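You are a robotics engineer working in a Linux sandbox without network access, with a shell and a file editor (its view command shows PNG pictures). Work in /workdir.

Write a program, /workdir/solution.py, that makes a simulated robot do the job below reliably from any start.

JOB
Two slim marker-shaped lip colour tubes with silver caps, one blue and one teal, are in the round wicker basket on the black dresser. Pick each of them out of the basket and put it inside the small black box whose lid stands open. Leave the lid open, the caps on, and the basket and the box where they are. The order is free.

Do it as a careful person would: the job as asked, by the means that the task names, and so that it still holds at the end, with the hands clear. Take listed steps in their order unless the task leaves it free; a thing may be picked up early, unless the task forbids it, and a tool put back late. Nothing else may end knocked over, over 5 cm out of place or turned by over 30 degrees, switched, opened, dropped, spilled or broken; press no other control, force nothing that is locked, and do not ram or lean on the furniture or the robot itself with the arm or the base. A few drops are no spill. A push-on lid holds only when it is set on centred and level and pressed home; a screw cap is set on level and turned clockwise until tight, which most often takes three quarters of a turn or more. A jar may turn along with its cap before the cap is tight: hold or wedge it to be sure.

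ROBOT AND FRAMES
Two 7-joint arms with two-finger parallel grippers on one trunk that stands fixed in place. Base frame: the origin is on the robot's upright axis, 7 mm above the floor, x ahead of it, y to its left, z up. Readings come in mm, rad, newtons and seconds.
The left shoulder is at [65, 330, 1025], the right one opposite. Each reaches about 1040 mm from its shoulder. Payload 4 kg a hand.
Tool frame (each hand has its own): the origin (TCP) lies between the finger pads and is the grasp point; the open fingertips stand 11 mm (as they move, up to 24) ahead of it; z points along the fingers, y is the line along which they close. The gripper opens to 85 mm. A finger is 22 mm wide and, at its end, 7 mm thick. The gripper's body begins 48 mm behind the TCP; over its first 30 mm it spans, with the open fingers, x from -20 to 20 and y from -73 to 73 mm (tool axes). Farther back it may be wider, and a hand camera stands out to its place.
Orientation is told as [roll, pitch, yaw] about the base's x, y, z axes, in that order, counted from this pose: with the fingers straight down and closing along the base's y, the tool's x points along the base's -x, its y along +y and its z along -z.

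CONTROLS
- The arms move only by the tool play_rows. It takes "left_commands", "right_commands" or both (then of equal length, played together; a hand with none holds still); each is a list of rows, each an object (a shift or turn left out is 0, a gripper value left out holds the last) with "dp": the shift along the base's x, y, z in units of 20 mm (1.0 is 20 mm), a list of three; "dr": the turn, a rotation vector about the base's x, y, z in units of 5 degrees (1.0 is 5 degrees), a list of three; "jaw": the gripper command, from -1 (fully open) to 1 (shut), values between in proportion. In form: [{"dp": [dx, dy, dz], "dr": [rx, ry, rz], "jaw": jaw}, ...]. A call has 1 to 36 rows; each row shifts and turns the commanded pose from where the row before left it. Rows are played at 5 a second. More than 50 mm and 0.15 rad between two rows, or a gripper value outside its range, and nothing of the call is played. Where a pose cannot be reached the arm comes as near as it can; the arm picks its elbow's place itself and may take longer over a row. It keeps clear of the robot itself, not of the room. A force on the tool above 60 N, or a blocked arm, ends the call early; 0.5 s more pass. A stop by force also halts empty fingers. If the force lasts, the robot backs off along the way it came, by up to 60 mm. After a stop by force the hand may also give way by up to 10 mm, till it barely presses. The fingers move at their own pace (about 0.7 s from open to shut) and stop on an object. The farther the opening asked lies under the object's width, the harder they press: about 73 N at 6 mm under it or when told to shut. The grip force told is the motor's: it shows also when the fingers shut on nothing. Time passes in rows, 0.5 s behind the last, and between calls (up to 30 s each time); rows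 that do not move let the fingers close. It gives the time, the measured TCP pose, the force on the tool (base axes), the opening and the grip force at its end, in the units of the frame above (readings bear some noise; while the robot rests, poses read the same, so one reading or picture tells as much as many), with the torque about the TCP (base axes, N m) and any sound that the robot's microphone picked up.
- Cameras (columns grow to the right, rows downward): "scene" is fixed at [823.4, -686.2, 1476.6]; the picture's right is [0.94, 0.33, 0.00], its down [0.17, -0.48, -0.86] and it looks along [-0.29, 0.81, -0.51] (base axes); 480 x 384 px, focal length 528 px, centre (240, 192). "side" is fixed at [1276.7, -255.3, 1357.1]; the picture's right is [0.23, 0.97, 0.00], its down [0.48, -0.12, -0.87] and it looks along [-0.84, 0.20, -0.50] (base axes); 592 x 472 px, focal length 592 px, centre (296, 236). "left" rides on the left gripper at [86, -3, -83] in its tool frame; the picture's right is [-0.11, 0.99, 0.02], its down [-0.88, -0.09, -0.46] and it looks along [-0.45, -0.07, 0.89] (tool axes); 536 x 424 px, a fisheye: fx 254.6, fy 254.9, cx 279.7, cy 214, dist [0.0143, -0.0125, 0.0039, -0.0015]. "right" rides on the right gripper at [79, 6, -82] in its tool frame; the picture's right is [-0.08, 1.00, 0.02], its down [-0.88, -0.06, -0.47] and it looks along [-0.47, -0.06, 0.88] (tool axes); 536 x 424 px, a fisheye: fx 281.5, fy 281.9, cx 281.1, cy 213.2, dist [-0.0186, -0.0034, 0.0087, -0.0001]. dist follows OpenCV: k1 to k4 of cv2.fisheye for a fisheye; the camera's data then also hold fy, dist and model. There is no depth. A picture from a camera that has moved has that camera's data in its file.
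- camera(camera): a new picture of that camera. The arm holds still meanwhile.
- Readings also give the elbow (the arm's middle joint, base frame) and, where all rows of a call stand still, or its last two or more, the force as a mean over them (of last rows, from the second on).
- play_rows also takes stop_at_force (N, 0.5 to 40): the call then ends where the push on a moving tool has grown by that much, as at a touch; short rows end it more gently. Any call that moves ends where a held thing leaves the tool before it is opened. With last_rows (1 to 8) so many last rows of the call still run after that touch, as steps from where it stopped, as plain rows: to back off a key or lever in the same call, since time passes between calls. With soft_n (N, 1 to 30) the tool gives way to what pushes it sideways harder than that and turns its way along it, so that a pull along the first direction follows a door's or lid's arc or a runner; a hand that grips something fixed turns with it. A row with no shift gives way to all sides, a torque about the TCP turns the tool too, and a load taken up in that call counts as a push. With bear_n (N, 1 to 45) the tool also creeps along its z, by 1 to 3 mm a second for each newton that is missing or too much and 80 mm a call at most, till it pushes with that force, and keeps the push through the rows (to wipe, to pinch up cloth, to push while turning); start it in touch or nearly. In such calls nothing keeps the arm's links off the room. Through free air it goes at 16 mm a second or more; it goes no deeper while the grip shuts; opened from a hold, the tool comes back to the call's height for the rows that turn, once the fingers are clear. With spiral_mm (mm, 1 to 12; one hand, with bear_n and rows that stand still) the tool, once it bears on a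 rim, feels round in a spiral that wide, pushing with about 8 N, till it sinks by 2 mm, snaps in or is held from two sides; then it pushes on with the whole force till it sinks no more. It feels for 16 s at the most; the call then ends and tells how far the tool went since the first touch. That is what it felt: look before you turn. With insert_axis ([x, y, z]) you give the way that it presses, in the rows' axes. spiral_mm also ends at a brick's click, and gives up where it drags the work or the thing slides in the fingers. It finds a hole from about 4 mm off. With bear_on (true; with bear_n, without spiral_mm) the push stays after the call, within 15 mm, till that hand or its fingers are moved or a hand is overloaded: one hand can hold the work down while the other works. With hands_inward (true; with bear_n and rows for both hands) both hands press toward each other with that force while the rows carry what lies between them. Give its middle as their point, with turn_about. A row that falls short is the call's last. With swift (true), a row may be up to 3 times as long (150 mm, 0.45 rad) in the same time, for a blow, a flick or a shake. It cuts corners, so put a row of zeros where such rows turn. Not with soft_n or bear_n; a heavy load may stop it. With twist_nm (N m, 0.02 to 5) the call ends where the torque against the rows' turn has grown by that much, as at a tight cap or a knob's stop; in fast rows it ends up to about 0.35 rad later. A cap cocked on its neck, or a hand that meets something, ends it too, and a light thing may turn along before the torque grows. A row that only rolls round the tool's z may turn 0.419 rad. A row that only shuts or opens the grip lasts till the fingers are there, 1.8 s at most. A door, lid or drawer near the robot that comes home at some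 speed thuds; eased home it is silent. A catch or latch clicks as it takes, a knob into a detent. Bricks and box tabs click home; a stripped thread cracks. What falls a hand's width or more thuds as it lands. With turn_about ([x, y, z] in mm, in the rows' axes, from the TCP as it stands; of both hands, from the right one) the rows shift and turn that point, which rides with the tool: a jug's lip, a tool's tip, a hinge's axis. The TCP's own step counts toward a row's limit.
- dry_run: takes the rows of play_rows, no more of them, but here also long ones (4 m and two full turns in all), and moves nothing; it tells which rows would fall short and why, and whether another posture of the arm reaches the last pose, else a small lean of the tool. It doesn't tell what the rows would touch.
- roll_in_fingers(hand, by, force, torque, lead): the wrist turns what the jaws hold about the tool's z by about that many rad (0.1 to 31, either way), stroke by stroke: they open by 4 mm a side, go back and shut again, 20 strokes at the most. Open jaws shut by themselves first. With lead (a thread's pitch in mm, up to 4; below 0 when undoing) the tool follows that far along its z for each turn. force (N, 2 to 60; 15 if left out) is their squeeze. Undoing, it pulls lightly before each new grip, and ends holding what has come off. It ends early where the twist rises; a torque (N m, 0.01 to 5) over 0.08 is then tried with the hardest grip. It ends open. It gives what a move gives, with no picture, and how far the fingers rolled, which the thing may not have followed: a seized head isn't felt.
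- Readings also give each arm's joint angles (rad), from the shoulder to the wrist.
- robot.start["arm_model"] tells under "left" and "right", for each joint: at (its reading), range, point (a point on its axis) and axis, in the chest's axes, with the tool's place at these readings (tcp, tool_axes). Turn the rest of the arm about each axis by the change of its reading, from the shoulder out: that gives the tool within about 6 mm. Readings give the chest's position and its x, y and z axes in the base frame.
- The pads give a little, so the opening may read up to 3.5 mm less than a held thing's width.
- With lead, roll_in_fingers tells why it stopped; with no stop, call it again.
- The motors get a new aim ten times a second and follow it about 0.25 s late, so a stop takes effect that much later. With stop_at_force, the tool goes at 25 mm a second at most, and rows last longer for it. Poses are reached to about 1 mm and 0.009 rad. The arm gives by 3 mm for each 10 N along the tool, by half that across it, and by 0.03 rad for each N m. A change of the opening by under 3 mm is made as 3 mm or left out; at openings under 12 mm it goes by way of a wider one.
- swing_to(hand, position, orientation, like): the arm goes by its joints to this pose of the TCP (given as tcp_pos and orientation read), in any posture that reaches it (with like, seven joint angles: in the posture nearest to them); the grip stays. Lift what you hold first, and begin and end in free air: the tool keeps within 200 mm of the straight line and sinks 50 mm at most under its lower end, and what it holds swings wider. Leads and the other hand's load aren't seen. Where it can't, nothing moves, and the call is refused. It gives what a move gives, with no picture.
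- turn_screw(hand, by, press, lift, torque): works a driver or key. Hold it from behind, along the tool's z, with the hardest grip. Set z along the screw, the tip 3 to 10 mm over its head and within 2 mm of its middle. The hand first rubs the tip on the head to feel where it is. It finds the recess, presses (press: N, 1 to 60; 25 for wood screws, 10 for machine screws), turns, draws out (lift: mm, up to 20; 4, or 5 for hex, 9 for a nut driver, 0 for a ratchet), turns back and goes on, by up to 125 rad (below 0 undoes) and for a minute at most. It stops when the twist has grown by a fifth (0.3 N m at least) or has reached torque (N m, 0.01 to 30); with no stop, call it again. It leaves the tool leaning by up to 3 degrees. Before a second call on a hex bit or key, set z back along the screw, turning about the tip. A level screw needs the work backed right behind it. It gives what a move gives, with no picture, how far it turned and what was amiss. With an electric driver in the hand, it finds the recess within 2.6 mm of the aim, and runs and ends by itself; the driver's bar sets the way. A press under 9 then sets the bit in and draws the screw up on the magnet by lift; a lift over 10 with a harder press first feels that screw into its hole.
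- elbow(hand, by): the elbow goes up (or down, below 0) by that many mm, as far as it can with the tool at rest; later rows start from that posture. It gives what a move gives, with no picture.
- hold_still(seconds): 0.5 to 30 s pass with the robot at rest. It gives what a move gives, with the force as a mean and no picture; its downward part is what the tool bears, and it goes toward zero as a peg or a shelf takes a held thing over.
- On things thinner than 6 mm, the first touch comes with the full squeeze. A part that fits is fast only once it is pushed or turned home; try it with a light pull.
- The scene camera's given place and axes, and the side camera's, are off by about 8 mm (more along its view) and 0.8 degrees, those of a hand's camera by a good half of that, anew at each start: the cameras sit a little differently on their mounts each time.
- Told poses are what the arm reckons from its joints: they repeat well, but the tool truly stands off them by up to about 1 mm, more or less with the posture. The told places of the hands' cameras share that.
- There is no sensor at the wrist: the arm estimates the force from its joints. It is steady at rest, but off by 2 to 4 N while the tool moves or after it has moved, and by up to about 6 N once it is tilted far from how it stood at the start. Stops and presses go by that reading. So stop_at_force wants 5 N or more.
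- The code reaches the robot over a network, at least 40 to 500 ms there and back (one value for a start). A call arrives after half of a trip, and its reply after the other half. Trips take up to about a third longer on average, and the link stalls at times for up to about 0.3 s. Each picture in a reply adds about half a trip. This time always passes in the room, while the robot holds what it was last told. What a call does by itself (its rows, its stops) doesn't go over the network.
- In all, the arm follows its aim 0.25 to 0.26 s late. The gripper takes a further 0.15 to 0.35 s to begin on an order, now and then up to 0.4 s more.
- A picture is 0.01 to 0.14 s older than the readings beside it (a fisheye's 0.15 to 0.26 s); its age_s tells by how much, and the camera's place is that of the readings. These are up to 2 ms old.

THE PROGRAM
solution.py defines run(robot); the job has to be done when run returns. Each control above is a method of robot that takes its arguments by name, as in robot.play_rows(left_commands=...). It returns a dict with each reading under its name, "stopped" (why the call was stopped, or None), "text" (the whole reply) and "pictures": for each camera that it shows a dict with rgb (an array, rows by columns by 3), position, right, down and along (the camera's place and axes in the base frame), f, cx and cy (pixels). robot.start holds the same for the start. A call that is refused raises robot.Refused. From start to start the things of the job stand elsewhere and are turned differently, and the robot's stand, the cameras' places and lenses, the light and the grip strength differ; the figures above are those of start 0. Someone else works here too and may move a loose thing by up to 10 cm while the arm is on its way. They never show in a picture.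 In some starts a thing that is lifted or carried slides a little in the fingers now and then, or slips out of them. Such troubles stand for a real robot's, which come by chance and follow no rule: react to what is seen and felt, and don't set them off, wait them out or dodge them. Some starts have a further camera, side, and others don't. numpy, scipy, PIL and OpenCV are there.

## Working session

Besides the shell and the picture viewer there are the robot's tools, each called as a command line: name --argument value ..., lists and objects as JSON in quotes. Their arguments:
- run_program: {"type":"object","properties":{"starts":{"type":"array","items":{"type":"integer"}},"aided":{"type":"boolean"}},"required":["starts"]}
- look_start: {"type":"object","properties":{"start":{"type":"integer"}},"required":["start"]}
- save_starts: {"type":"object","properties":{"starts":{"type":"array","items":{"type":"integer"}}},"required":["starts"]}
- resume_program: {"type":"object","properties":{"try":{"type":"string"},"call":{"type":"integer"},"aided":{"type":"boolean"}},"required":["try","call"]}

Start 0 reads:
time_s: 0.0
left_tcp_pos: [309.8, 212.7, 1108.9]
left_orientation: [0.0, 0.002, -0.002]
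left_wrist_force: [0.0, 0.0, 0.0]
left_torque: [0.0, 0.0, 0.0]
left_opening: 85.1
left_gripper_force: 0.0
left_joint angles: [1.543, -0.201, 0.906, 1.763, 0.159, 1.506, 2.487]
left_elbow: [66.0, 409.1, 1438.0]
right_tcp_pos: [499.0, -335.1, 1109.2]
right_orientation: [0.0, 0.0, 0.0]
right_wrist_force: [0.0, 0.0, 0.0]
right_torque: [0.0, 0.0, 0.0]
right_opening: 85.1
right_gripper_force: 0.0
right_joint angles: [0.618, 0.389, 0.986, 1.319, -0.321, 1.599, -2.817]
right_elbow: [199.1, -240.9, 1412.0]
chest position: [0.1, 0.2, 1024.9]
chest axes: [[1.0, 0.0, 0.0], [0.0, 1.0, 0.0], [0.0, 0.0, 1.0]]
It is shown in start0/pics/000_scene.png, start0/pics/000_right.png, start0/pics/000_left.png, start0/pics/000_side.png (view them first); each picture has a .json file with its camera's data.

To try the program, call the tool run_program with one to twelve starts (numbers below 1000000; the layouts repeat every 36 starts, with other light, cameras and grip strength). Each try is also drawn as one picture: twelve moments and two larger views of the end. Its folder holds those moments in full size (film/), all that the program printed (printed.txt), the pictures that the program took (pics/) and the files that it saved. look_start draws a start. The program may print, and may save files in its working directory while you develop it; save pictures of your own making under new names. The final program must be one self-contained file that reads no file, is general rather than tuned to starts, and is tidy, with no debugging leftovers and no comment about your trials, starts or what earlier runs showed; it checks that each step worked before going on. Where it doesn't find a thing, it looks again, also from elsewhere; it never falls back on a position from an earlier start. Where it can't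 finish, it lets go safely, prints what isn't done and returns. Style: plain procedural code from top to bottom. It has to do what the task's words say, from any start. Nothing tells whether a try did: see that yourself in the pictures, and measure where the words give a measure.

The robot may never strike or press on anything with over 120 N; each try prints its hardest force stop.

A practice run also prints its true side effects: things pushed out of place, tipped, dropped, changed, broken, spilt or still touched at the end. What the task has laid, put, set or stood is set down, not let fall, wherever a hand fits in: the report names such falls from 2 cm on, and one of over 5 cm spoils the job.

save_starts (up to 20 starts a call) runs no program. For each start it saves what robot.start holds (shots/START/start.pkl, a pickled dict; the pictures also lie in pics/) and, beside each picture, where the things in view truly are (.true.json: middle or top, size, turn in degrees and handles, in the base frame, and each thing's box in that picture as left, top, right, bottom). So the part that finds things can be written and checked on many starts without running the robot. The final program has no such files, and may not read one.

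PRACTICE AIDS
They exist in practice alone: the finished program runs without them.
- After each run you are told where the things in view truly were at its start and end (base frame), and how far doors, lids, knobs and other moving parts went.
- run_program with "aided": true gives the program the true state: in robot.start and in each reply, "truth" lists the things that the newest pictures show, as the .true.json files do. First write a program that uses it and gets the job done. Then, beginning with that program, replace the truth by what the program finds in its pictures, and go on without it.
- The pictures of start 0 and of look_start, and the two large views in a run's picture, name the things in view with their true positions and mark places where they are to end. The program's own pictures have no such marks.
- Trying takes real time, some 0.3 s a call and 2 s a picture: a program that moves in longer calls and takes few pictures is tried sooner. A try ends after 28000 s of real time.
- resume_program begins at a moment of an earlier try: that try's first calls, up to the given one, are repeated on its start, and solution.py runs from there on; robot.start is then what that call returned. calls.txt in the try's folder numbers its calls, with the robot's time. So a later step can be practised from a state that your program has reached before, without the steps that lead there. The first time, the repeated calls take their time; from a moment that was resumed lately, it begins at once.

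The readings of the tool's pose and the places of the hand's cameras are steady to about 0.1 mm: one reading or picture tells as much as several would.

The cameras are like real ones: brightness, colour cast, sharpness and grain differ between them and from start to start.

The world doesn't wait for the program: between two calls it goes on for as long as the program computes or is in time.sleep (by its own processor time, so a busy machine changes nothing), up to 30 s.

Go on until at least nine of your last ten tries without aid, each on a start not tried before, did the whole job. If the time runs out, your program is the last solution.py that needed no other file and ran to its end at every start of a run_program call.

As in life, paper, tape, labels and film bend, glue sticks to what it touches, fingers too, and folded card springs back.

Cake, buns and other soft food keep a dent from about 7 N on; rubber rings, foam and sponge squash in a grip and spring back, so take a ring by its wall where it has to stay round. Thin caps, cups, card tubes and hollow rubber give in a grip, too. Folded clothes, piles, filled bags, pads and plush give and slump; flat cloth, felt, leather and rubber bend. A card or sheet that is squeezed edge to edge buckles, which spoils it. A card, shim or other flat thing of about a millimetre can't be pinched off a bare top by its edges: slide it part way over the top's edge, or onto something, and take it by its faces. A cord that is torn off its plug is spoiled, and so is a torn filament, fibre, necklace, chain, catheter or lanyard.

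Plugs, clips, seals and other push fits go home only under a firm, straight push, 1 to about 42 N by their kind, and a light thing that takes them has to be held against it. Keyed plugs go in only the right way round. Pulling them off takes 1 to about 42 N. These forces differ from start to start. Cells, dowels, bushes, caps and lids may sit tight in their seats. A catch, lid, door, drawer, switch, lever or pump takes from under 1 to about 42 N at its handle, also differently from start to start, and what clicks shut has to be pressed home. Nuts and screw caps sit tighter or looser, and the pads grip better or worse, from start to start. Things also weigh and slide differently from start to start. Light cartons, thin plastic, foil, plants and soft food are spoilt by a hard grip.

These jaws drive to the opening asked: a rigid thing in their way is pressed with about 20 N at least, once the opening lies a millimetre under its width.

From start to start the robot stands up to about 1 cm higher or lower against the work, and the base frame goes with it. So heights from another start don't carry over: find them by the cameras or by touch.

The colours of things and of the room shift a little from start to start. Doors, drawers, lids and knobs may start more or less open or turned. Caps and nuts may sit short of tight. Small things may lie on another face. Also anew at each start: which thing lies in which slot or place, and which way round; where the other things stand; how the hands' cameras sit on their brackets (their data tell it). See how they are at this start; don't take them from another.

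```bash
cd /workdir; ls -laR . | head -50; cat start0/pics/*.json
```

```text
.:
total 16
drwxr-xr-x  4 agent agent 4096 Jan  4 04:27 .
drwxr-xr-x 22 root  root  4096 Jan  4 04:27 ..
drwxr-xr-x  2 agent agent 4096 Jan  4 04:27 pics
drwxr-xr-x  3 agent agent 4096 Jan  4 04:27 start0

./pics:
total 8
drwxr-xr-x 2 agent agent 4096 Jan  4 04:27 .
drwxr-xr-x 4 agent agent 4096 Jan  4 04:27 ..

./start0:
total 12
drwxr-xr-x 3 agent agent 4096 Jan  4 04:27 .
drwxr-xr-x 4 agent agent 4096 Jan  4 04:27 ..
drwxr-xr-x 2 agent agent 4096 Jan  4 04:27 pics

./start0/pics:
total 1424
drwxr-xr-x 2 agent agent   4096 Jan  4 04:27 .
drwxr-xr-x 3 agent agent   4096 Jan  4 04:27 ..
-rw-r--r-- 1 agent agent    275 Jan  1  1970 000_left.json
-rw-r--r-- 1 agent agent 363811 Jan  1  1970 000_left.png
-rw-r--r-- 1 agent agent    276 Jan  1  1970 000_right.json
-rw-r--r-- 1 agent agent 302994 Jan  1  1970 000_right.png
-rw-r--r-- 1 agent agent    193 Jan  1  1970 000_scene.json
-rw-r--r-- 1 agent agent 301696 Jan  1  1970 000_scene.png
-rw-r--r-- 1 agent agent    197 Jan  1  1970 000_side.json
-rw-r--r-- 1 agent agent 458848 Jan  1  1970 000_side.png
{"position": [224.5, 210.2, 1192.4], "right": [0.1113, 0.9936, -0.0162], "down": [0.8849, -0.0917, 0.4567], "along": [0.4524, -0.0652, -0.8894], "f": 254.6, "cx": 279.7, "cy": 214.0, "fy": 254.9, "dist": [0.0143, -0.0125, 0.0039, -0.0015], "model": "fisheye", "age_s": 0.205}{"position": [420.2, -328.6, 1191.1], "right": [0.0815, 0.9965, -0.0208], "down": [0.8803, -0.0622, 0.4704], "along": [0.4674, -0.0566, -0.8822], "f": 281.5, "cx": 281.1, "cy": 213.2, "fy": 281.9, "dist": [-0.0186, -0.0034, 0.0087, -0.0001], "model": "fisheye", "age_s": 0.24}{"position": [823.4, -686.2, 1476.6], "right": [0.9432, 0.3323, 0.0], "down": [0.1695, -0.481, -0.8602],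 "along": [-0.2859, 0.8113, -0.51], "f": 527.5, "cx": 240.0, "cy": 192.0, "age_s": 0.123}{"position": [1276.7, -255.3, 1357.1], "right": [0.2332, 0.9724, 0.0], "down": [0.4839, -0.1161, -0.8674], "along": [-0.8435, 0.2023, -0.4976], "f": 592.3, "cx": 296.0, "cy": 236.0, "age_s": 0.106}
```

View /workdir/start0/pics/000_scene.png

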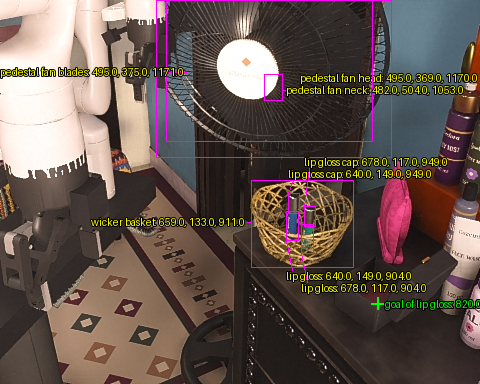

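View /workdir/start0/pics/000_right.png

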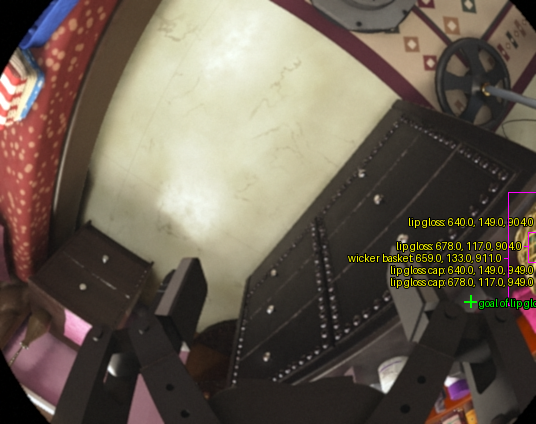

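View /workdir/start0/pics/000_left.png

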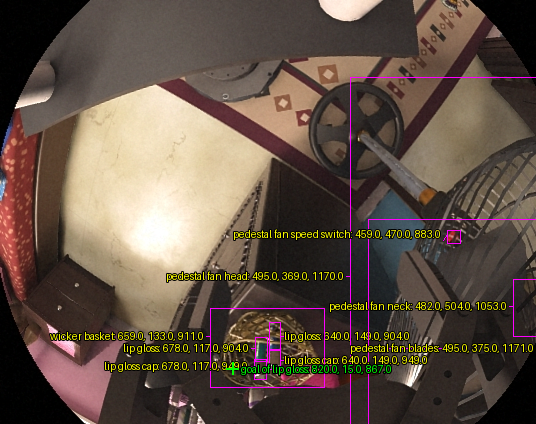

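View /workdir/start0/pics/000_side.png

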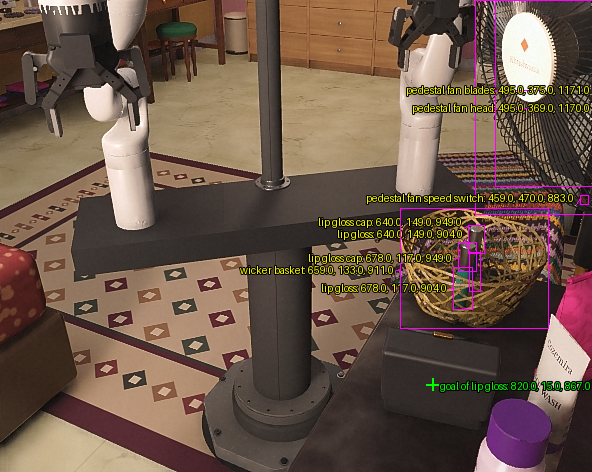

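save_starts --starts '[0,1,2,3,4,5,6,7,8,9,10,11,12,13,14,15,16,17,18,19]'

```text
shots/0: start.pkl, pics/000_scene.true.json, pics/000_right.true.json, pics/000_left.true.json, pics/000_side.true.json
shots/1: start.pkl, pics/000_scene.true.json, pics/000_right.true.json, pics/000_left.true.json, pics/000_side.true.json
shots/2: start.pkl, pics/000_scene.true.json, pics/000_right.true.json, pics/000_left.true.json, pics/000_side.true.json
shots/3: start.pkl, pics/000_scene.true.json, pics/000_right.true.json, pics/000_left.true.json, pics/000_side.true.json
shots/4: start.pkl, pics/000_scene.true.json, pics/000_right.true.json, pics/000_left.true.json, pics/000_side.true.json
shots/5: start.pkl, pics/000_scene.true.json, pics/000_right.true.json, pics/000_left.true.json, pics/000_side.true.json
shots/6: start.pkl, pics/000_scene.true.json, pics/000_right.true.json, pics/000_left.true.json, pics/000_side.true.json
shots/7: start.pkl, pics/000_scene.true.json, pics/000_right.true.json, pics/000_left.true.json, pics/000_side.true.json
shots/8: start.pkl, pics/000_scene.true.json, pics/000_right.true.json, pics/000_left.true.json, pics/000_side.true.json
shots/9: start.pkl, pics/000_scene.true.json, pics/000_right.true.json, pics/000_left.true.json, pics/000_side.true.json
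shots/10: start.pkl, pics/000_scene.true.json, pics/000_right.true.json, pics/000_left.true.json, pics/000_side.true.json
shots/11: start.pkl, pics/000_scene.true.json, pics/000_right.true.json, pics/000_left.true.json, pics/000_side.true.json
shots/12: start.pkl, pics/000_scene.true.json, pics/000_right.true.json, pics/000_left.true.json, pics/000_side.true.json
shots/13: start.pkl, pics/000_scene.true.json, pics/000_right.true.json, pics/000_left.true.json, pics/000_side.true.json
shots/14: start.pkl, pics/000_scene.true.json, pics/000_right.true.json, pics/000_left.true.json, pics/000_side.true.json
shots/15: start.pkl, pics/000_scene.true.json, pics/000_right.true.json, pics/000_left.true.json, pics/000_side.true.json
shots/16: start.pkl, 
shots/17: start.pkl, pics/000_scene.true.json, pics/000_right.true.json, pics/000_left.true.json, pics/000_side.true.json
shots/18: start.pkl, pics/000_scene.true.json, pics/000_right.true.json, pics/000_left.true.json, pics/000_side.true.json
shots/19: start.pkl, pics/000_scene.true.json, pics/000_right.true.json, pics/000_left.true.json, pics/000_side.true.json
```

```bash
cd /workdir; ls -R shots | head -60; cat shots/0/pics/*scene*.true.json; nproc; free -g; python3 -c "import cv2,scipy,numpy,sys;print(cv2.__version__,scipy.__version__,numpy.__version__,sys.version)"; pip list 2>/dev/null
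```

```text
shots:
0
1
10
11
12
13
14
15
16
17
18
19
2
3
4
5
6
7
8
9

shots/0:
pics
start.pkl

shots/0/pics:
000_left.json
000_left.png
000_left.true.json
000_right.json
000_right.png
000_right.true.json
000_scene.json
000_scene.png
000_scene.true.json
000_side.json
000_side.png
000_side.true.json

shots/1:
pics
start.pkl

shots/1/pics:
000_left.json
000_left.png
000_left.true.json
000_right.json
000_right.png
000_right.true.json
000_scene.json
000_scene.png
000_scene.true.json
000_side.json
000_side.png
000_side.true.json

shots/10:
pics
{"time_s": 0.0, "things": [{"name": "lip gloss", "centre": [640.0, 149.0, 904.0], "size": [18.0, 18.0, 72.0], "yaw": -40.0, "tilt": 0, "foot_top_z": [868.0, 940.0], "box": [286, 211, 298, 240]}, {"name": "bangle box", "top": [820.0, 15.0, 867.0], "size": [93.0, 76.0], "yaw": -121.0}, {"name": "lip gloss", "centre": [678.0, 117.0, 904.0], "size": [18.0, 18.0, 72.0], "yaw": -40.0, "tilt": 0, "foot_top_z": [868.0, 940.0], "box": [301, 224, 313, 253]}, {"name": "pedestal fan head", "centre": [495.0, 369.0, 1170.0], "moves": "turns", "axis": [1.0, 0.0, 0.0], "pivot": [482.0, 504.0, 1072.0], "now": 0.2, "shut_open": [0.0, -22.0], "box": [156, 0, 391, 157]}, {"name": "pedestal fan blades", "centre": [495.0, 375.0, 1171.0], "moves": "turns", "axis": [0.0, -0.98, -0.17], "pivot": [495.0, 362.0, 1169.0], "now": -0.0, "shut_open": [0.0, 360.0], "box": [166, 0, 372, 141]}, {"name": "pedestal fan neck", "centre": [482.0, 504.0, 1053.0], "moves": "turns", "axis": [0.0, 0.0, 1.0], "pivot": [482.0, 504.0, 1017.0], "now": 0.0, "shut_open": [0.0, -75.0], "box": [264, 74, 282, 100]}, {"name": "lip gloss cap", "centre": [640.0, 149.0, 949.0], "size": [18.0, 18.0, 34.0], "yaw": -40.0, "tilt": 0, "foot_top_z": [932.0, 966.0], "box": [288, 193, 299, 213]}, {"name":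 "pedestal fan speed switch", "centre": [459.0, 470.0, 883.0], "handles": [[458.0, 470.0, 883.0]], "moves": "slides", "axis": [0.0, 0.0, -1.0], "now": 0.0, "shut_open": [0.0, 60.0]}, {"name": "wicker basket", "centre": [659.0, 133.0, 911.0], "size": [190.0, 181.0, 96.0], "yaw": -40.0, "tilt": 0, "foot_top_z": [863.0, 959.0], "box": [251, 180, 353, 267]}, {"name": "lip gloss cap", "centre": [678.0, 117.0, 949.0], "size": [18.0, 18.0, 34.0], "yaw": -40.0, "tilt": 0, "foot_top_z": [932.0, 966.0], "box": [304, 206, 315, 226]}]}2
               total        used        free      shared  buff/cache   available
Mem:               3           0           3           0           0           3
Swap:              0           0           0
4.12.0 1.16.1 2.3.5 3.13.15 (main, Aug  5 2026, 12:25:43) [GCC 15.3.0]
```

save_starts --starts '[20,21,22,23,24,25,26,27,28,29,30,31,32,33,34,35,36,37,38,39]'

```text
shots/20: start.pkl, pics/000_scene.true.json, pics/000_right.true.json, pics/000_left.true.json, pics/000_side.true.json
shots/21: start.pkl, pics/000_scene.true.json, pics/000_right.true.json, pics/000_left.true.json, pics/000_side.true.json
shots/22: start.pkl, pics/000_scene.true.json, pics/000_right.true.json, pics/000_left.true.json, pics/000_side.true.json
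shots/23: start.pkl, pics/000_scene.true.json, pics/000_right.true.json, pics/000_left.true.json, pics/000_side.true.json
shots/24: start.pkl, pics/000_scene.true.json, pics/000_right.true.json, pics/000_left.true.json, pics/000_side.true.json
shots/25: start.pkl, pics/000_scene.true.json, pics/000_right.true.json, pics/000_left.true.json, pics/000_side.true.json
shots/26: start.pkl, pics/000_scene.true.json, pics/000_right.true.json, pics/000_left.true.json, pics/000_side.true.json
shots/27: start.pkl, pics/000_scene.true.json, pics/000_right.true.json, pics/000_left.true.json, pics/000_side.true.json
shots/28: start.pkl, pics/000_scene.true.json, pics/000_right.true.json, pics/000_left.true.json, pics/000_side.true.json
shots/29: start.pkl, pics/000_scene.true.json, pics/000_right.true.json, pics/000_left.true.json, pics/000_side.true.json
shots/30: start.pkl, pics/000_scene.true.json, pics/000_right.true.json, pics/000_left.true.json, pics/000_side.true.json
shots/31: start.pkl, pics/000_scene.true.json, pics/000_right.true.json, pics/000_left.true.json, pics/000_side.true.json
shots/32: start.pkl, pics/000_scene.true.json, pics/000_right.true.json, pics/000_left.true.json, pics/000_side.true.json
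shots/33: start.pkl, pics/000_scene.true.json, pics/000_right.true.json, pics/000_left.true.json, pics/000_side.true.json
shots/34: start.pkl, pics/000_scene.true.json, pics/000_right.true.json, pics/000_left.true.json, pics/000_side.true.json
shots/35: start.pkl, pics/000_scene.true.json, pics/000_right.true.json, pics/000_left.true.json, pics/000_side.true.json
shots/36: start.pkl, pics/000_scene.true.json, pics/000_right.true.json, pics/000_left.true.json, pics/000_side.true.json
shots/37: start.pkl, pics/000_scene.true.json, pics/000_right.true.json, pics/000_left.true.json, pics/000_side.true.json
shots/38: start.pkl, pics/000_scene.true.json, pics/000_right.true.json, pics/000_left.true.json, pics/000_side.true.json
shots/39: start.pkl, pics/000_scene.true.json, pics/000_right.true.json, pics/000_left.true.json, pics/000_side.true.json
```

```bash
cd /workdir; cat > summ.py <<'E'
import pickle,json,glob,os,sys
import numpy as np
s=pickle.load(open('shots/0/start.pkl','rb'))
for k,v in s.items():
    if k=='pictures':
        for c,p in v.items(): print(c,{a:(b if a!='rgb' else b.shape) for a,b in p.items()})
    else: print(k,v)
E
python3 summ.py; ls -la shots/16 shots/16/*; python3 -c "
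import pickle
s=pickle.load(open('shots/16/start.pkl','rb'))
print(s)"
```

```text
stopped None
text time_s: 0.0
left_tcp_pos: [309.8, 212.7, 1108.9]
left_orientation: [0.0, 0.002, -0.002]
left_wrist_force: [0.0, 0.0, 0.0]
left_torque: [0.0, 0.0, 0.0]
left_opening: 85.1
left_gripper_force: 0.0
left_joint angles: [1.543, -0.201, 0.906, 1.763, 0.159, 1.506, 2.487]
left_elbow: [66.0, 409.1, 1438.0]
right_tcp_pos: [499.0, -335.1, 1109.2]
right_orientation: [0.0, 0.0, 0.0]
right_wrist_force: [0.0, 0.0, 0.0]
right_torque: [0.0, 0.0, 0.0]
right_opening: 85.1
right_gripper_force: 0.0
right_joint angles: [0.618, 0.389, 0.986, 1.319, -0.321, 1.599, -2.817]
right_elbow: [199.1, -240.9, 1412.0]
chest position: [0.1, 0.2, 1024.9]
chest axes: [[1.0, 0.0, 0.0], [0.0, 1.0, 0.0], [0.0, 0.0, 1.0]]
time_s 0.0
left_tcp_pos [309.8, 212.7, 1108.9]
left_orientation [0.0, 0.002, -0.002]
left_wrist_force [0.0, 0.0, 0.0]
left_torque [0.0, 0.0, 0.0]
left_opening 85.1
left_gripper_force 0.0
left_joint angles [1.543, -0.201, 0.906, 1.763, 0.159, 1.506, 2.487]
left_elbow [66.0, 409.1, 1438.0]
right_tcp_pos [499.0, -335.1, 1109.2]
right_orientation [0.0, 0.0, 0.0]
right_wrist_force [0.0, 0.0, 0.0]
right_torque [0.0, 0.0, 0.0]
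right_opening 85.1
right_gripper_force 0.0
right_joint angles [0.618, 0.389, 0.986, 1.319, -0.321, 1.599, -2.817]
right_elbow [199.1, -240.9, 1412.0]
chest position [0.1, 0.2, 1024.9]
chest axes [[1.0, 0.0, 0.0], [0.0, 1.0, 0.0], [0.0, 0.0, 1.0]]
scene {'position': array([ 823.4, -686.2, 1476.6]), 'right': array([0.9432, 0.3323, 0.    ]), 'down': array([ 0.1695, -0.481 , -0.8602]), 'along': array([-0.2859,  0.8113, -0.51  ]), 'f': 527.5, 'cx': 240.0, 'cy': 192.0, 'age_s': 0.123, 'rgb': (384, 480, 3)}
right {'position': array([ 420.2, -328.6, 1191.1]), 'right': array([ 0.0815,  0.9965, -0.0208]), 'down': array([ 0.8803, -0.0622,  0.4704]), 'along': array([ 0.4674, -0.0566, -0.8822]), 'f': 281.5, 'cx': 281.1, 'cy': 213.2, 'fy': 281.9, 'dist': array([-0.0186, -0.0034,  0.0087, -0.0001]), 'model': 'fisheye', 'age_s': 0.24, 'rgb': (424, 536, 3)}
left {'position': array([ 224.5,  210.2, 1192.4]), 'right': array([ 0.1113,  0.9936, -0.0162]), 'down': array([ 0.8849, -0.0917,  0.4567]), 'along': array([ 0.4524, -0.0652, -0.8894]), 'f': 254.6, 'cx': 279.7, 'cy': 214.0, 'fy': 254.9, 'dist': array([ 0.0143, -0.0125,  0.0039, -0.0015]), 'model': 'fisheye', 'age_s': 0.205, 'rgb': (424, 536, 3)}
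side {'position': array([1276.7, -255.3, 1357.1]), 'right': array([0.2332, 0.9724, 0.    ]), 'down': array([ 0.4839, -0.1161, -0.8674]), 'along': array([-0.8435,  0.2023, -0.4976]), 'f': 592.3, 'cx': 296.0, 'cy': 236.0, 'age_s': 0.106, 'rgb': (472, 592, 3)}
arm_model {'left': {'at': [1.54305, -0.20124, 0.90652, 1.76243, 0.1583, 1.50639, 2.48657], 'range': [[-3.05433, 3.05433], [-2.19911, 2.19911], [-3.05433, 3.05433], [0.03491, 2.53073], [-3.05433, 3.05433], [-2.04204, 2.04204], [-3.05433, 3.05433]], 'point': [[60.0, 330.0, -128.4], [65.4, 330.1, 0.0], [70.6, 372.4, 206.1], [65.6, 409.4, 413.3], [226.5, 277.3, 400.6], [310.1, 212.6, 393.6], [309.8, 212.6, 226.2]], 'axis': [[0.0, 0.0, -1.0], [0.9996, 0.0277, 0.0], [-0.0055, 0.1998, 0.9798], [0.5949, 0.7882, -0.1574], [0.7901, -0.6094, -0.0656], [0.6108, 0.7918, -0.0001], [-0.001, 0.0007, -1.0]], 'slides': [False, False, False, False, False, False, False], 'tcp': [309.7, 212.7, 84.1], 'tool_axes': [[-1.0, 0.002, 0.001], [0.002, 1.0, 0.0007], [-0.001, 0.0007, -1.0]]}, 'right': {'at': [0.61854, 0.38851, 0.98698, 1.31964, -0.32184, 1.5982, -2.81783], 'range': [[-3.05433, 3.05433], [-2.19911, 2.19911], [-3.05433, 3.05433], [0.03491, 2.53073], [-3.05433, 3.05433], [-2.04204, 2.04204], [-3.05433, 3.05433]], 'point': [[60.0, -330.0, -128.4], [63.1, -334.4, 0.0], [131.8, -293.4, 194.7], [198.7, -241.4, 387.4], [398.2, -301.8, 391.1], [498.7, -335.3, 394.1], [498.8, -335.1, 226.6]], 'axis': [[0.0, 0.0, 1.0], [-0.5799, 0.8147, 0.0], [-0.3087, -0.2197, -0.9255], [0.3094, 0.8969, -0.3161], [-0.9479, 0.3173, -0.0277], [0.3174, 0.9483, 0.0001], [-0.0003, 0.0, 1.0]], 'slides': [False, False, False, False, False, False, False], 'tcp': [498.8, -335.1, 84.6], 'tool_axes': [[-1.0, -0.0009, -0.0003], [-0.0009, 1.0, 0.0], [0.0003, 0.0, -1.0]]}}
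-rw-r--r-- 1 agent agent 2760049 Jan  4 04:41 shots/16/start.pkl

shots/16:
total 2708
drwxr-xr-x  3 agent agent    4096 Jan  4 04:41 .
drwxr-xr-x 42 agent agent    4096 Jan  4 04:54 ..
drwxr-xr-x  2 agent agent    4096 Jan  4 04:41 pics
-rw-r--r--  1 agent agent 2760049 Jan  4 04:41 start.pkl

shots/16/pics:
total 1504
drwxr-xr-x 2 agent agent   4096 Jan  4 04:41 .
drwxr-xr-x 3 agent agent   4096 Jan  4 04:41 ..
-rw-r--r-- 1 agent agent    273 Jan  1  1970 000_left.json
-rw-r--r-- 1 agent agent 387954 Jan  1  1970 000_left.png
-rw-r--r-- 1 agent agent    275 Jan  1  1970 000_right.json
-rw-r--r-- 1 agent agent 345725 Jan  1  1970 000_right.png
-rw-r--r-- 1 agent agent    196 Jan  1  1970 000_scene.json
-rw-r--r-- 1 agent agent 332457 Jan  1  1970 000_scene.png
-rw-r--r-- 1 agent agent    198 Jan  1  1970 000_side.json
-rw-r--r-- 1 agent agent 442221 Jan  1  1970 000_side.png
{'stopped': None, 'text': 'time_s: 0.0\nleft_tcp_pos: [373.2, 335.8, 1128.7]\nleft_orientation: [0.0, 0.002, 0.0]\nleft_wrist_force: [0.0, 0.0, 0.0]\nleft_torque: [0.0, 0.0, 0.0]\nleft_opening: 85.2\nleft_gripper_force: 0.0\nleft_joint angles: [1.847, -0.515, 1.204, 1.621, 0.482, 1.705, 2.519]\nleft_elbow: [124.1, 521.9, 1394.0]\nright_tcp_pos: [357.6, -408.9, 1171.0]\nright_orientation: [0.002, 0.0, 0.0]\nright_wrist_force: [0.0, 0.0, 0.0]\nright_torque: [0.0, 0.0, 0.0]\nright_opening: 85.2\nright_gripper_force: 0.2\nright_joint angles: [-2.089, -0.253, -1.407, 1.443, -0.255, 1.737, -2.494]\nright_elbow: [105.8, -228.0, 1431.0]\nchest position: [-0.2, -0.1, 1024.9]\nchest axes: [[1.0, 0.0003, 0.0], [-0.0003, 1.0, 0.0], [0.0, 0.0, 1.0]]', 'time_s': 0.0, 'left_tcp_pos': [373.2, 335.8, 1128.7], 'left_orientation': [0.0, 0.002, 0.0], 'left_wrist_force': [0.0, 0.0, 0.0], 'left_torque': [0.0, 0.0, 0.0],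 'left_opening': 85.2, 'left_gripper_force': 0.0, 'left_joint angles': [1.847, -0.515, 1.204, 1.621, 0.482, 1.705, 2.519], 'left_elbow': [124.1, 521.9, 1394.0], 'right_tcp_pos': [357.6, -408.9, 1171.0], 'right_orientation': [0.002, 0.0, 0.0], 'right_wrist_force': [0.0, 0.0, 0.0], 'right_torque': [0.0, 0.0, 0.0], 'right_opening': 85.2, 'right_gripper_force': 0.2, 'right_joint angles': [-2.089, -0.253, -1.407, 1.443, -0.255, 1.737, -2.494], 'right_elbow': [105.8, -228.0, 1431.0], 'chest position': [-0.2, -0.1, 1024.9], 'chest axes': [[1.0, 0.0003, 0.0], [-0.0003, 1.0, 0.0], [0.0, 0.0, 1.0]], 'pictures': {'scene': {'position': array([  70.1, -774. , 1832.8]), 'right': array([ 0.7914, -0.6114,  0.    ]), 'down': array([-0.4898, -0.6341, -0.5983]), 'along': array([ 0.3658,  0.4735, -0.8012]), 'f': 431.3, 'cx': 240.0, 'cy': 192.0, 'age_s': 0.034, 'rgb': array([[[151, 134,  97],
        [166, 148, 111],
        [165, 146, 109],
        ...,
        [ 88, 140, 147],
        [ 89, 141, 148],
        [ 87, 140, 147]],

       [[167, 149, 112],
        [167, 150, 112],
        [166, 149, 110],
        ...,
        [ 89, 139, 147],
        [ 89, 140, 148],
        [ 88, 140, 147]],

       [[163, 146, 108],
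        [165, 148, 110],
        [165, 148, 110],
        ...,
        [ 89, 138, 146],
        [ 89, 139, 148],
        [ 87, 139, 147]],

       ...,

       [[103,  52,  70],
        [106,  55,  72],
        [104,  54,  71],
        ...,
        [ 81,  70,  65],
        [ 97,  88,  84],
        [ 17,   8,   5]],

       [[104,  53,  71],
        [105,  54,  72],
        [102,  51,  68],
        ...,
        [ 41,  26,  23],
        [ 50,  39,  35],
        [110, 101,  96]],

       [[103,  53,  70],
        [103,  51,  69],
        [ 97,  46,  60],
        ...,
        [130, 113, 109],
        [ 49,  39,  33],
        [ 33,  26,  21]]], shape=(384, 480, 3), dtype=uint8)}, 'right': {'position': array([ 280.3, -406.3, 1247.4]), 'right': array([ 0.0427,  0.9991, -0.0067]), 'down': array([ 0.9194, -0.0366,  0.3917]), 'along': array([ 0.3911, -0.0229, -0.9201]), 'f': 274.8, 'cx': 278.6, 'cy': 199.4, 'fy': 275.2, 'dist': array([-0.0017,  0.0009,  0.008 , -0.0014]), 'model': 'fisheye', 'age_s': 0.195, 'rgb': array([[[0, 0, 0],
        [0, 0, 0],
        [0, 0, 0],
        ...,
        [0, 0, 1],
        [0, 0, 1],
        [0, 0, 0]],

       [[0, 0, 0],
        [0, 0, 0],
        [0, 0, 0],
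        ...,
        [1, 0, 0],
        [1, 0, 0],
        [1, 0, 1]],

       [[0, 0, 0],
        [0, 0, 0],
        [0, 0, 0],
        ...,
        [0, 0, 0],
        [1, 0, 0],
        [2, 0, 0]],

       ...,

       [[0, 0, 0],
        [0, 0, 0],
        [0, 0, 0],
        ...,
        [0, 0, 0],
        [0, 0, 0],
        [0, 0, 0]],

       [[0, 0, 0],
        [0, 0, 0],
        [0, 0, 0],
        ...,
        [0, 0, 0],
        [0, 0, 0],
        [1, 1, 0]],

       [[0, 0, 0],
        [0, 0, 0],
        [0, 0, 0],
        ...,
        [1, 1, 0],
        [0, 0, 0],
        [1, 1, 0]]], shape=(424, 536, 3), dtype=uint8)}, 'left': {'position': array([ 293.7,  339. , 1212.6]), 'right': array([-0.0344,  0.9971, -0.0679]), 'down': array([0.9228, 0.0578, 0.381 ]), 'along': array([ 0.3837, -0.0496, -0.9221]), 'f': 272.2, 'cx': 267.3, 'cy': 200.4, 'fy': 272.6, 'dist': array([-0.0102,  0.0084,  0.002 , -0.0007]), 'model': 'fisheye', 'age_s': 0.225, 'rgb': array([[[ 1,  4,  3],
        [ 6,  6,  6],
        [ 6, 10,  7],
        ...,
        [ 2,  0,  0],
        [ 0,  0,  0],
        [ 7,  8,  7]],

       [[ 0,  0,  0],
        [ 1,  3,  1],
        [ 7,  8,  6],
        ...,
        [ 2,  1,  1],
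        [ 1,  0,  1],
        [ 2,  3,  2]],

       [[ 1,  0,  1],
        [ 1,  4,  1],
        [ 2,  5,  1],
        ...,
        [ 0,  0,  0],
        [ 0,  0,  0],
        [ 3,  3,  2]],

       ...,

       [[ 2,  0,  3],
        [ 2,  0,  0],
        [ 0,  0,  0],
        ...,
        [ 0,  0,  0],
        [ 0,  0,  0],
        [ 0,  0,  0]],

       [[ 0,  0,  2],
        [ 1,  0,  0],
        [ 1,  0,  0],
        ...,
        [ 0,  0,  0],
        [ 5,  3,  3],
        [ 0,  1,  0]],

       [[ 0,  0,  4],
        [ 3,  3,  4],
        [ 3,  2,  0],
        ...,
        [ 0,  0,  0],
        [ 6,  6,  9],
        [ 2,  2,  1]]], shape=(424, 536, 3), dtype=uint8)}, 'side': {'position': array([-518.3, -261.3, 1475.7]), 'right': array([ 0.0836, -0.9965,  0.    ]), 'down': array([-0.4003, -0.0336, -0.9158]), 'along': array([ 0.9126,  0.0765, -0.4017]), 'f': 458.6, 'cx': 296.0, 'cy': 236.0, 'age_s': 0.043, 'rgb': array([[[ 46,  29,  25],
        [ 44,  30,  26],
        [ 45,  32,  28],
        ...,
        [ 84,  66,  50],
        [ 85,  69,  52],
        [ 83,  66,  46]],

       [[ 48,  33,  28],
        [ 45,  32,  27],
        [ 45,  34,  28],
        ...,
        [ 81,  63,  47],
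        [ 84,  66,  49],
        [ 82,  65,  46]],

       [[ 48,  34,  28],
        [ 46,  32,  27],
        [ 49,  37,  31],
        ...,
        [ 83,  65,  49],
        [ 86,  66,  51],
        [ 80,  63,  46]],

       ...,

       [[168, 153, 136],
        [170, 154, 138],
        [172, 156, 138],
        ...,
        [ 46,  37,  34],
        [ 42,  33,  30],
        [ 40,  30,  28]],

       [[171, 155, 139],
        [171, 156, 139],
        [168, 153, 136],
        ...,
        [ 54,  45,  40],
        [ 54,  44,  38],
        [ 58,  49,  42]],

       [[174, 157, 141],
        [169, 153, 137],
        [168, 154, 137],
        ...,
        [ 69,  56,  52],
        [ 76,  63,  56],
        [ 81,  69,  63]]], shape=(472, 592, 3), dtype=uint8)}}, 'arm_model': {'left': {'at': [1.84656, -0.5147, 1.2041, 1.62159, 0.48206, 1.70449, 2.51921], 'range': [[-3.05433, 3.05433], [-2.19911, 2.19911], [-3.05433, 3.05433], [0.03491, 2.53073], [-3.05433, 3.05433], [-2.04204, 2.04204], [-3.05433, 3.05433]], 'point': [[60.0, 330.0, -128.4], [65.2, 328.5, 0.0], [99.5, 426.5, 183.1], [124.1, 521.7, 369.2], [288.4, 396.9, 399.6], [373.6, 335.6, 413.6], [373.3, 335.6, 246.2]], 'axis': [[0.0, 0.0, -1.0], [0.9622, -0.2724, 0.0], [0.1341, 0.4737, 0.8704], [0.5663, 0.6842, -0.4596], [0.8054, -0.5778, 0.1321], [0.5829, 0.8125, -0.0001], [-0.0011, 0.0007, -1.0]], 'slides': [False, False, False, False, False, False, False], 'tcp': [373.2, 335.7, 104.1], 'tool_axes': [[-1.0, 0.0, 0.0011], [0.0, 1.0, 0.0007], [-0.0011, 0.0007, -1.0]]}, 'right': {'at': [-2.08968, -0.25272, -1.40621, 1.44356, -0.25395, 1.73643, -2.49477], 'range': [[-3.05433, 3.05433], [-2.19911, 2.19911], [-3.05433, 3.05433], [0.03491, 2.53073], [-3.05433, 3.05433], [-2.04204, 2.04204], [-3.05433, 3.05433]], 'point': [[60.0, -330.0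, -128.4], [55.3, -327.3, 0.0], [75.9, -278.5, 203.7], [105.9, -228.0, 405.8], [274.0, -347.1, 438.3], [357.5, -409.9, 455.6], [357.5, -409.5, 288.2]], 'axis': [[0.0, 0.0, 1.0], [0.8684, -0.4958, 0.0], [-0.124, -0.2172, -0.9682], [0.6159, 0.7482, -0.2467], [-0.7875, 0.5943, -0.1635], [0.6022, 0.7983, 0.0012], [0.0004, -0.0018, 1.0]], 'slides': [False, False, False, False, False, False, False], 'tcp': [357.5, -409.2, 146.1], 'tool_axes': [[-1.0, -0.0006, 0.0004], [-0.0006, 1.0, 0.0018], [-0.0004, 0.0018, -1.0]]}}}
```

```bash
cd /workdir; cat > summ.py <<'E'
import pickle,json,glob,os,sys
import numpy as np
def truth(i):
    T={}
    for f in glob.glob(f'shots/{i}/pics/*.true.json'):
        for t in json.load(open(f))['things']:
            key=(t['name'],tuple(t.get('centre',t.get('top'))))
            T.setdefault(key,t)
    return list(T.values())
if __name__=='__main__':
  names=set()
  for i in range(40):
    s=pickle.load(open(f'shots/{i}/start.pkl','rb'))
    T=truth(i)
    names|={t['name'] for t in T}
    o=f"{i} {'S' if 'side' in s['pictures'] else '-'} L{np.round(s['left_tcp_pos']).astype(int).tolist()} R{np.round(s['right_tcp_pos']).astype(int).tolist()}"
    for t in T:
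        if t['name']=='bangle box': o+=f" box{[int(x) for x in t['top']]} {[int(x) for x in t['size']]} y{t['yaw']:.0f}"
    for t in T:
        if t['name']=='wicker basket': o+=f" bas{[int(x) for x in t['centre']]} {[int(x) for x in t['size']]} y{t['yaw']:.0f}"
    for t in T:
        if t['name']=='lip gloss': o+=f" g{[int(x) for x in t['centre']]} t{t['tilt']} {[int(x) for x in t['size']][1:]}"
    for t in T:
        if t['name']=='pedestal fan head': o+=f" fan{[int(x) for x in t['centre']]}"
    print(o)
  print(names)
E
python3 summ.py
```

```text
0 S L[310, 213, 1109] R[499, -335, 1109] box[820, 15, 867] [93, 76] y-121 bas[659, 133, 911] [190, 181, 96] y-40 g[640, 149, 904] t0 [18, 72] g[678, 117, 904] t0 [18, 72] fan[495, 369, 1170]
1 S L[294, 234, 1240] R[449, -99, 1110] box[846, 31, 868] [93, 76] y-117 bas[669, 204, 912] [190, 181, 96] y-40 g[649, 220, 905] t0 [18, 72] g[688, 188, 905] t0 [18, 72] fan[507, 426, 1171]Traceback (most recent call last):
  File "/workdir/summ.py", line 18, in <module>
    if t['name']=='bangle box': o+=f" box{[int(x) for x in t['top']]} {[int(x) for x in t['size']]} y{t['yaw']:.0f}"
                                                           ~^^^^^^^
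KeyError: 'top'
```

```bash
cd /workdir; cat > mont.py <<'E'
import pickle,sys,cv2,numpy as np
cam=sys.argv[1]; ids=[int(x) for x in sys.argv[3:]]
ims=[]
for i in ids:
    s=pickle.load(open(f'shots/{i}/start.pkl','rb'))
    if cam in s['pictures']: im=s['pictures'][cam]['rgb'][:,:,::-1].copy()
    else: im=np.zeros((384,480,3),np.uint8)
    im=cv2.resize(im,(480,384)); cv2.putText(im,str(i),(5,25),0,0.8,(0,255,0),2); ims.append(im)
while len(ims)%4: ims.append(np.zeros_like(ims[0]))
cv2.imwrite(sys.argv[2],np.vstack([np.hstack(ims[k:k+4]) for k in range(0,len(ims),4)]))
E
python3 mont.py scene pics/m1.png $(seq 0 11); python3 mont.py scene pics/m2.png $(seq 12 23); python3 mont.py scene pics/m3.png $(seq 24 35)
```

```text
(no output)
```

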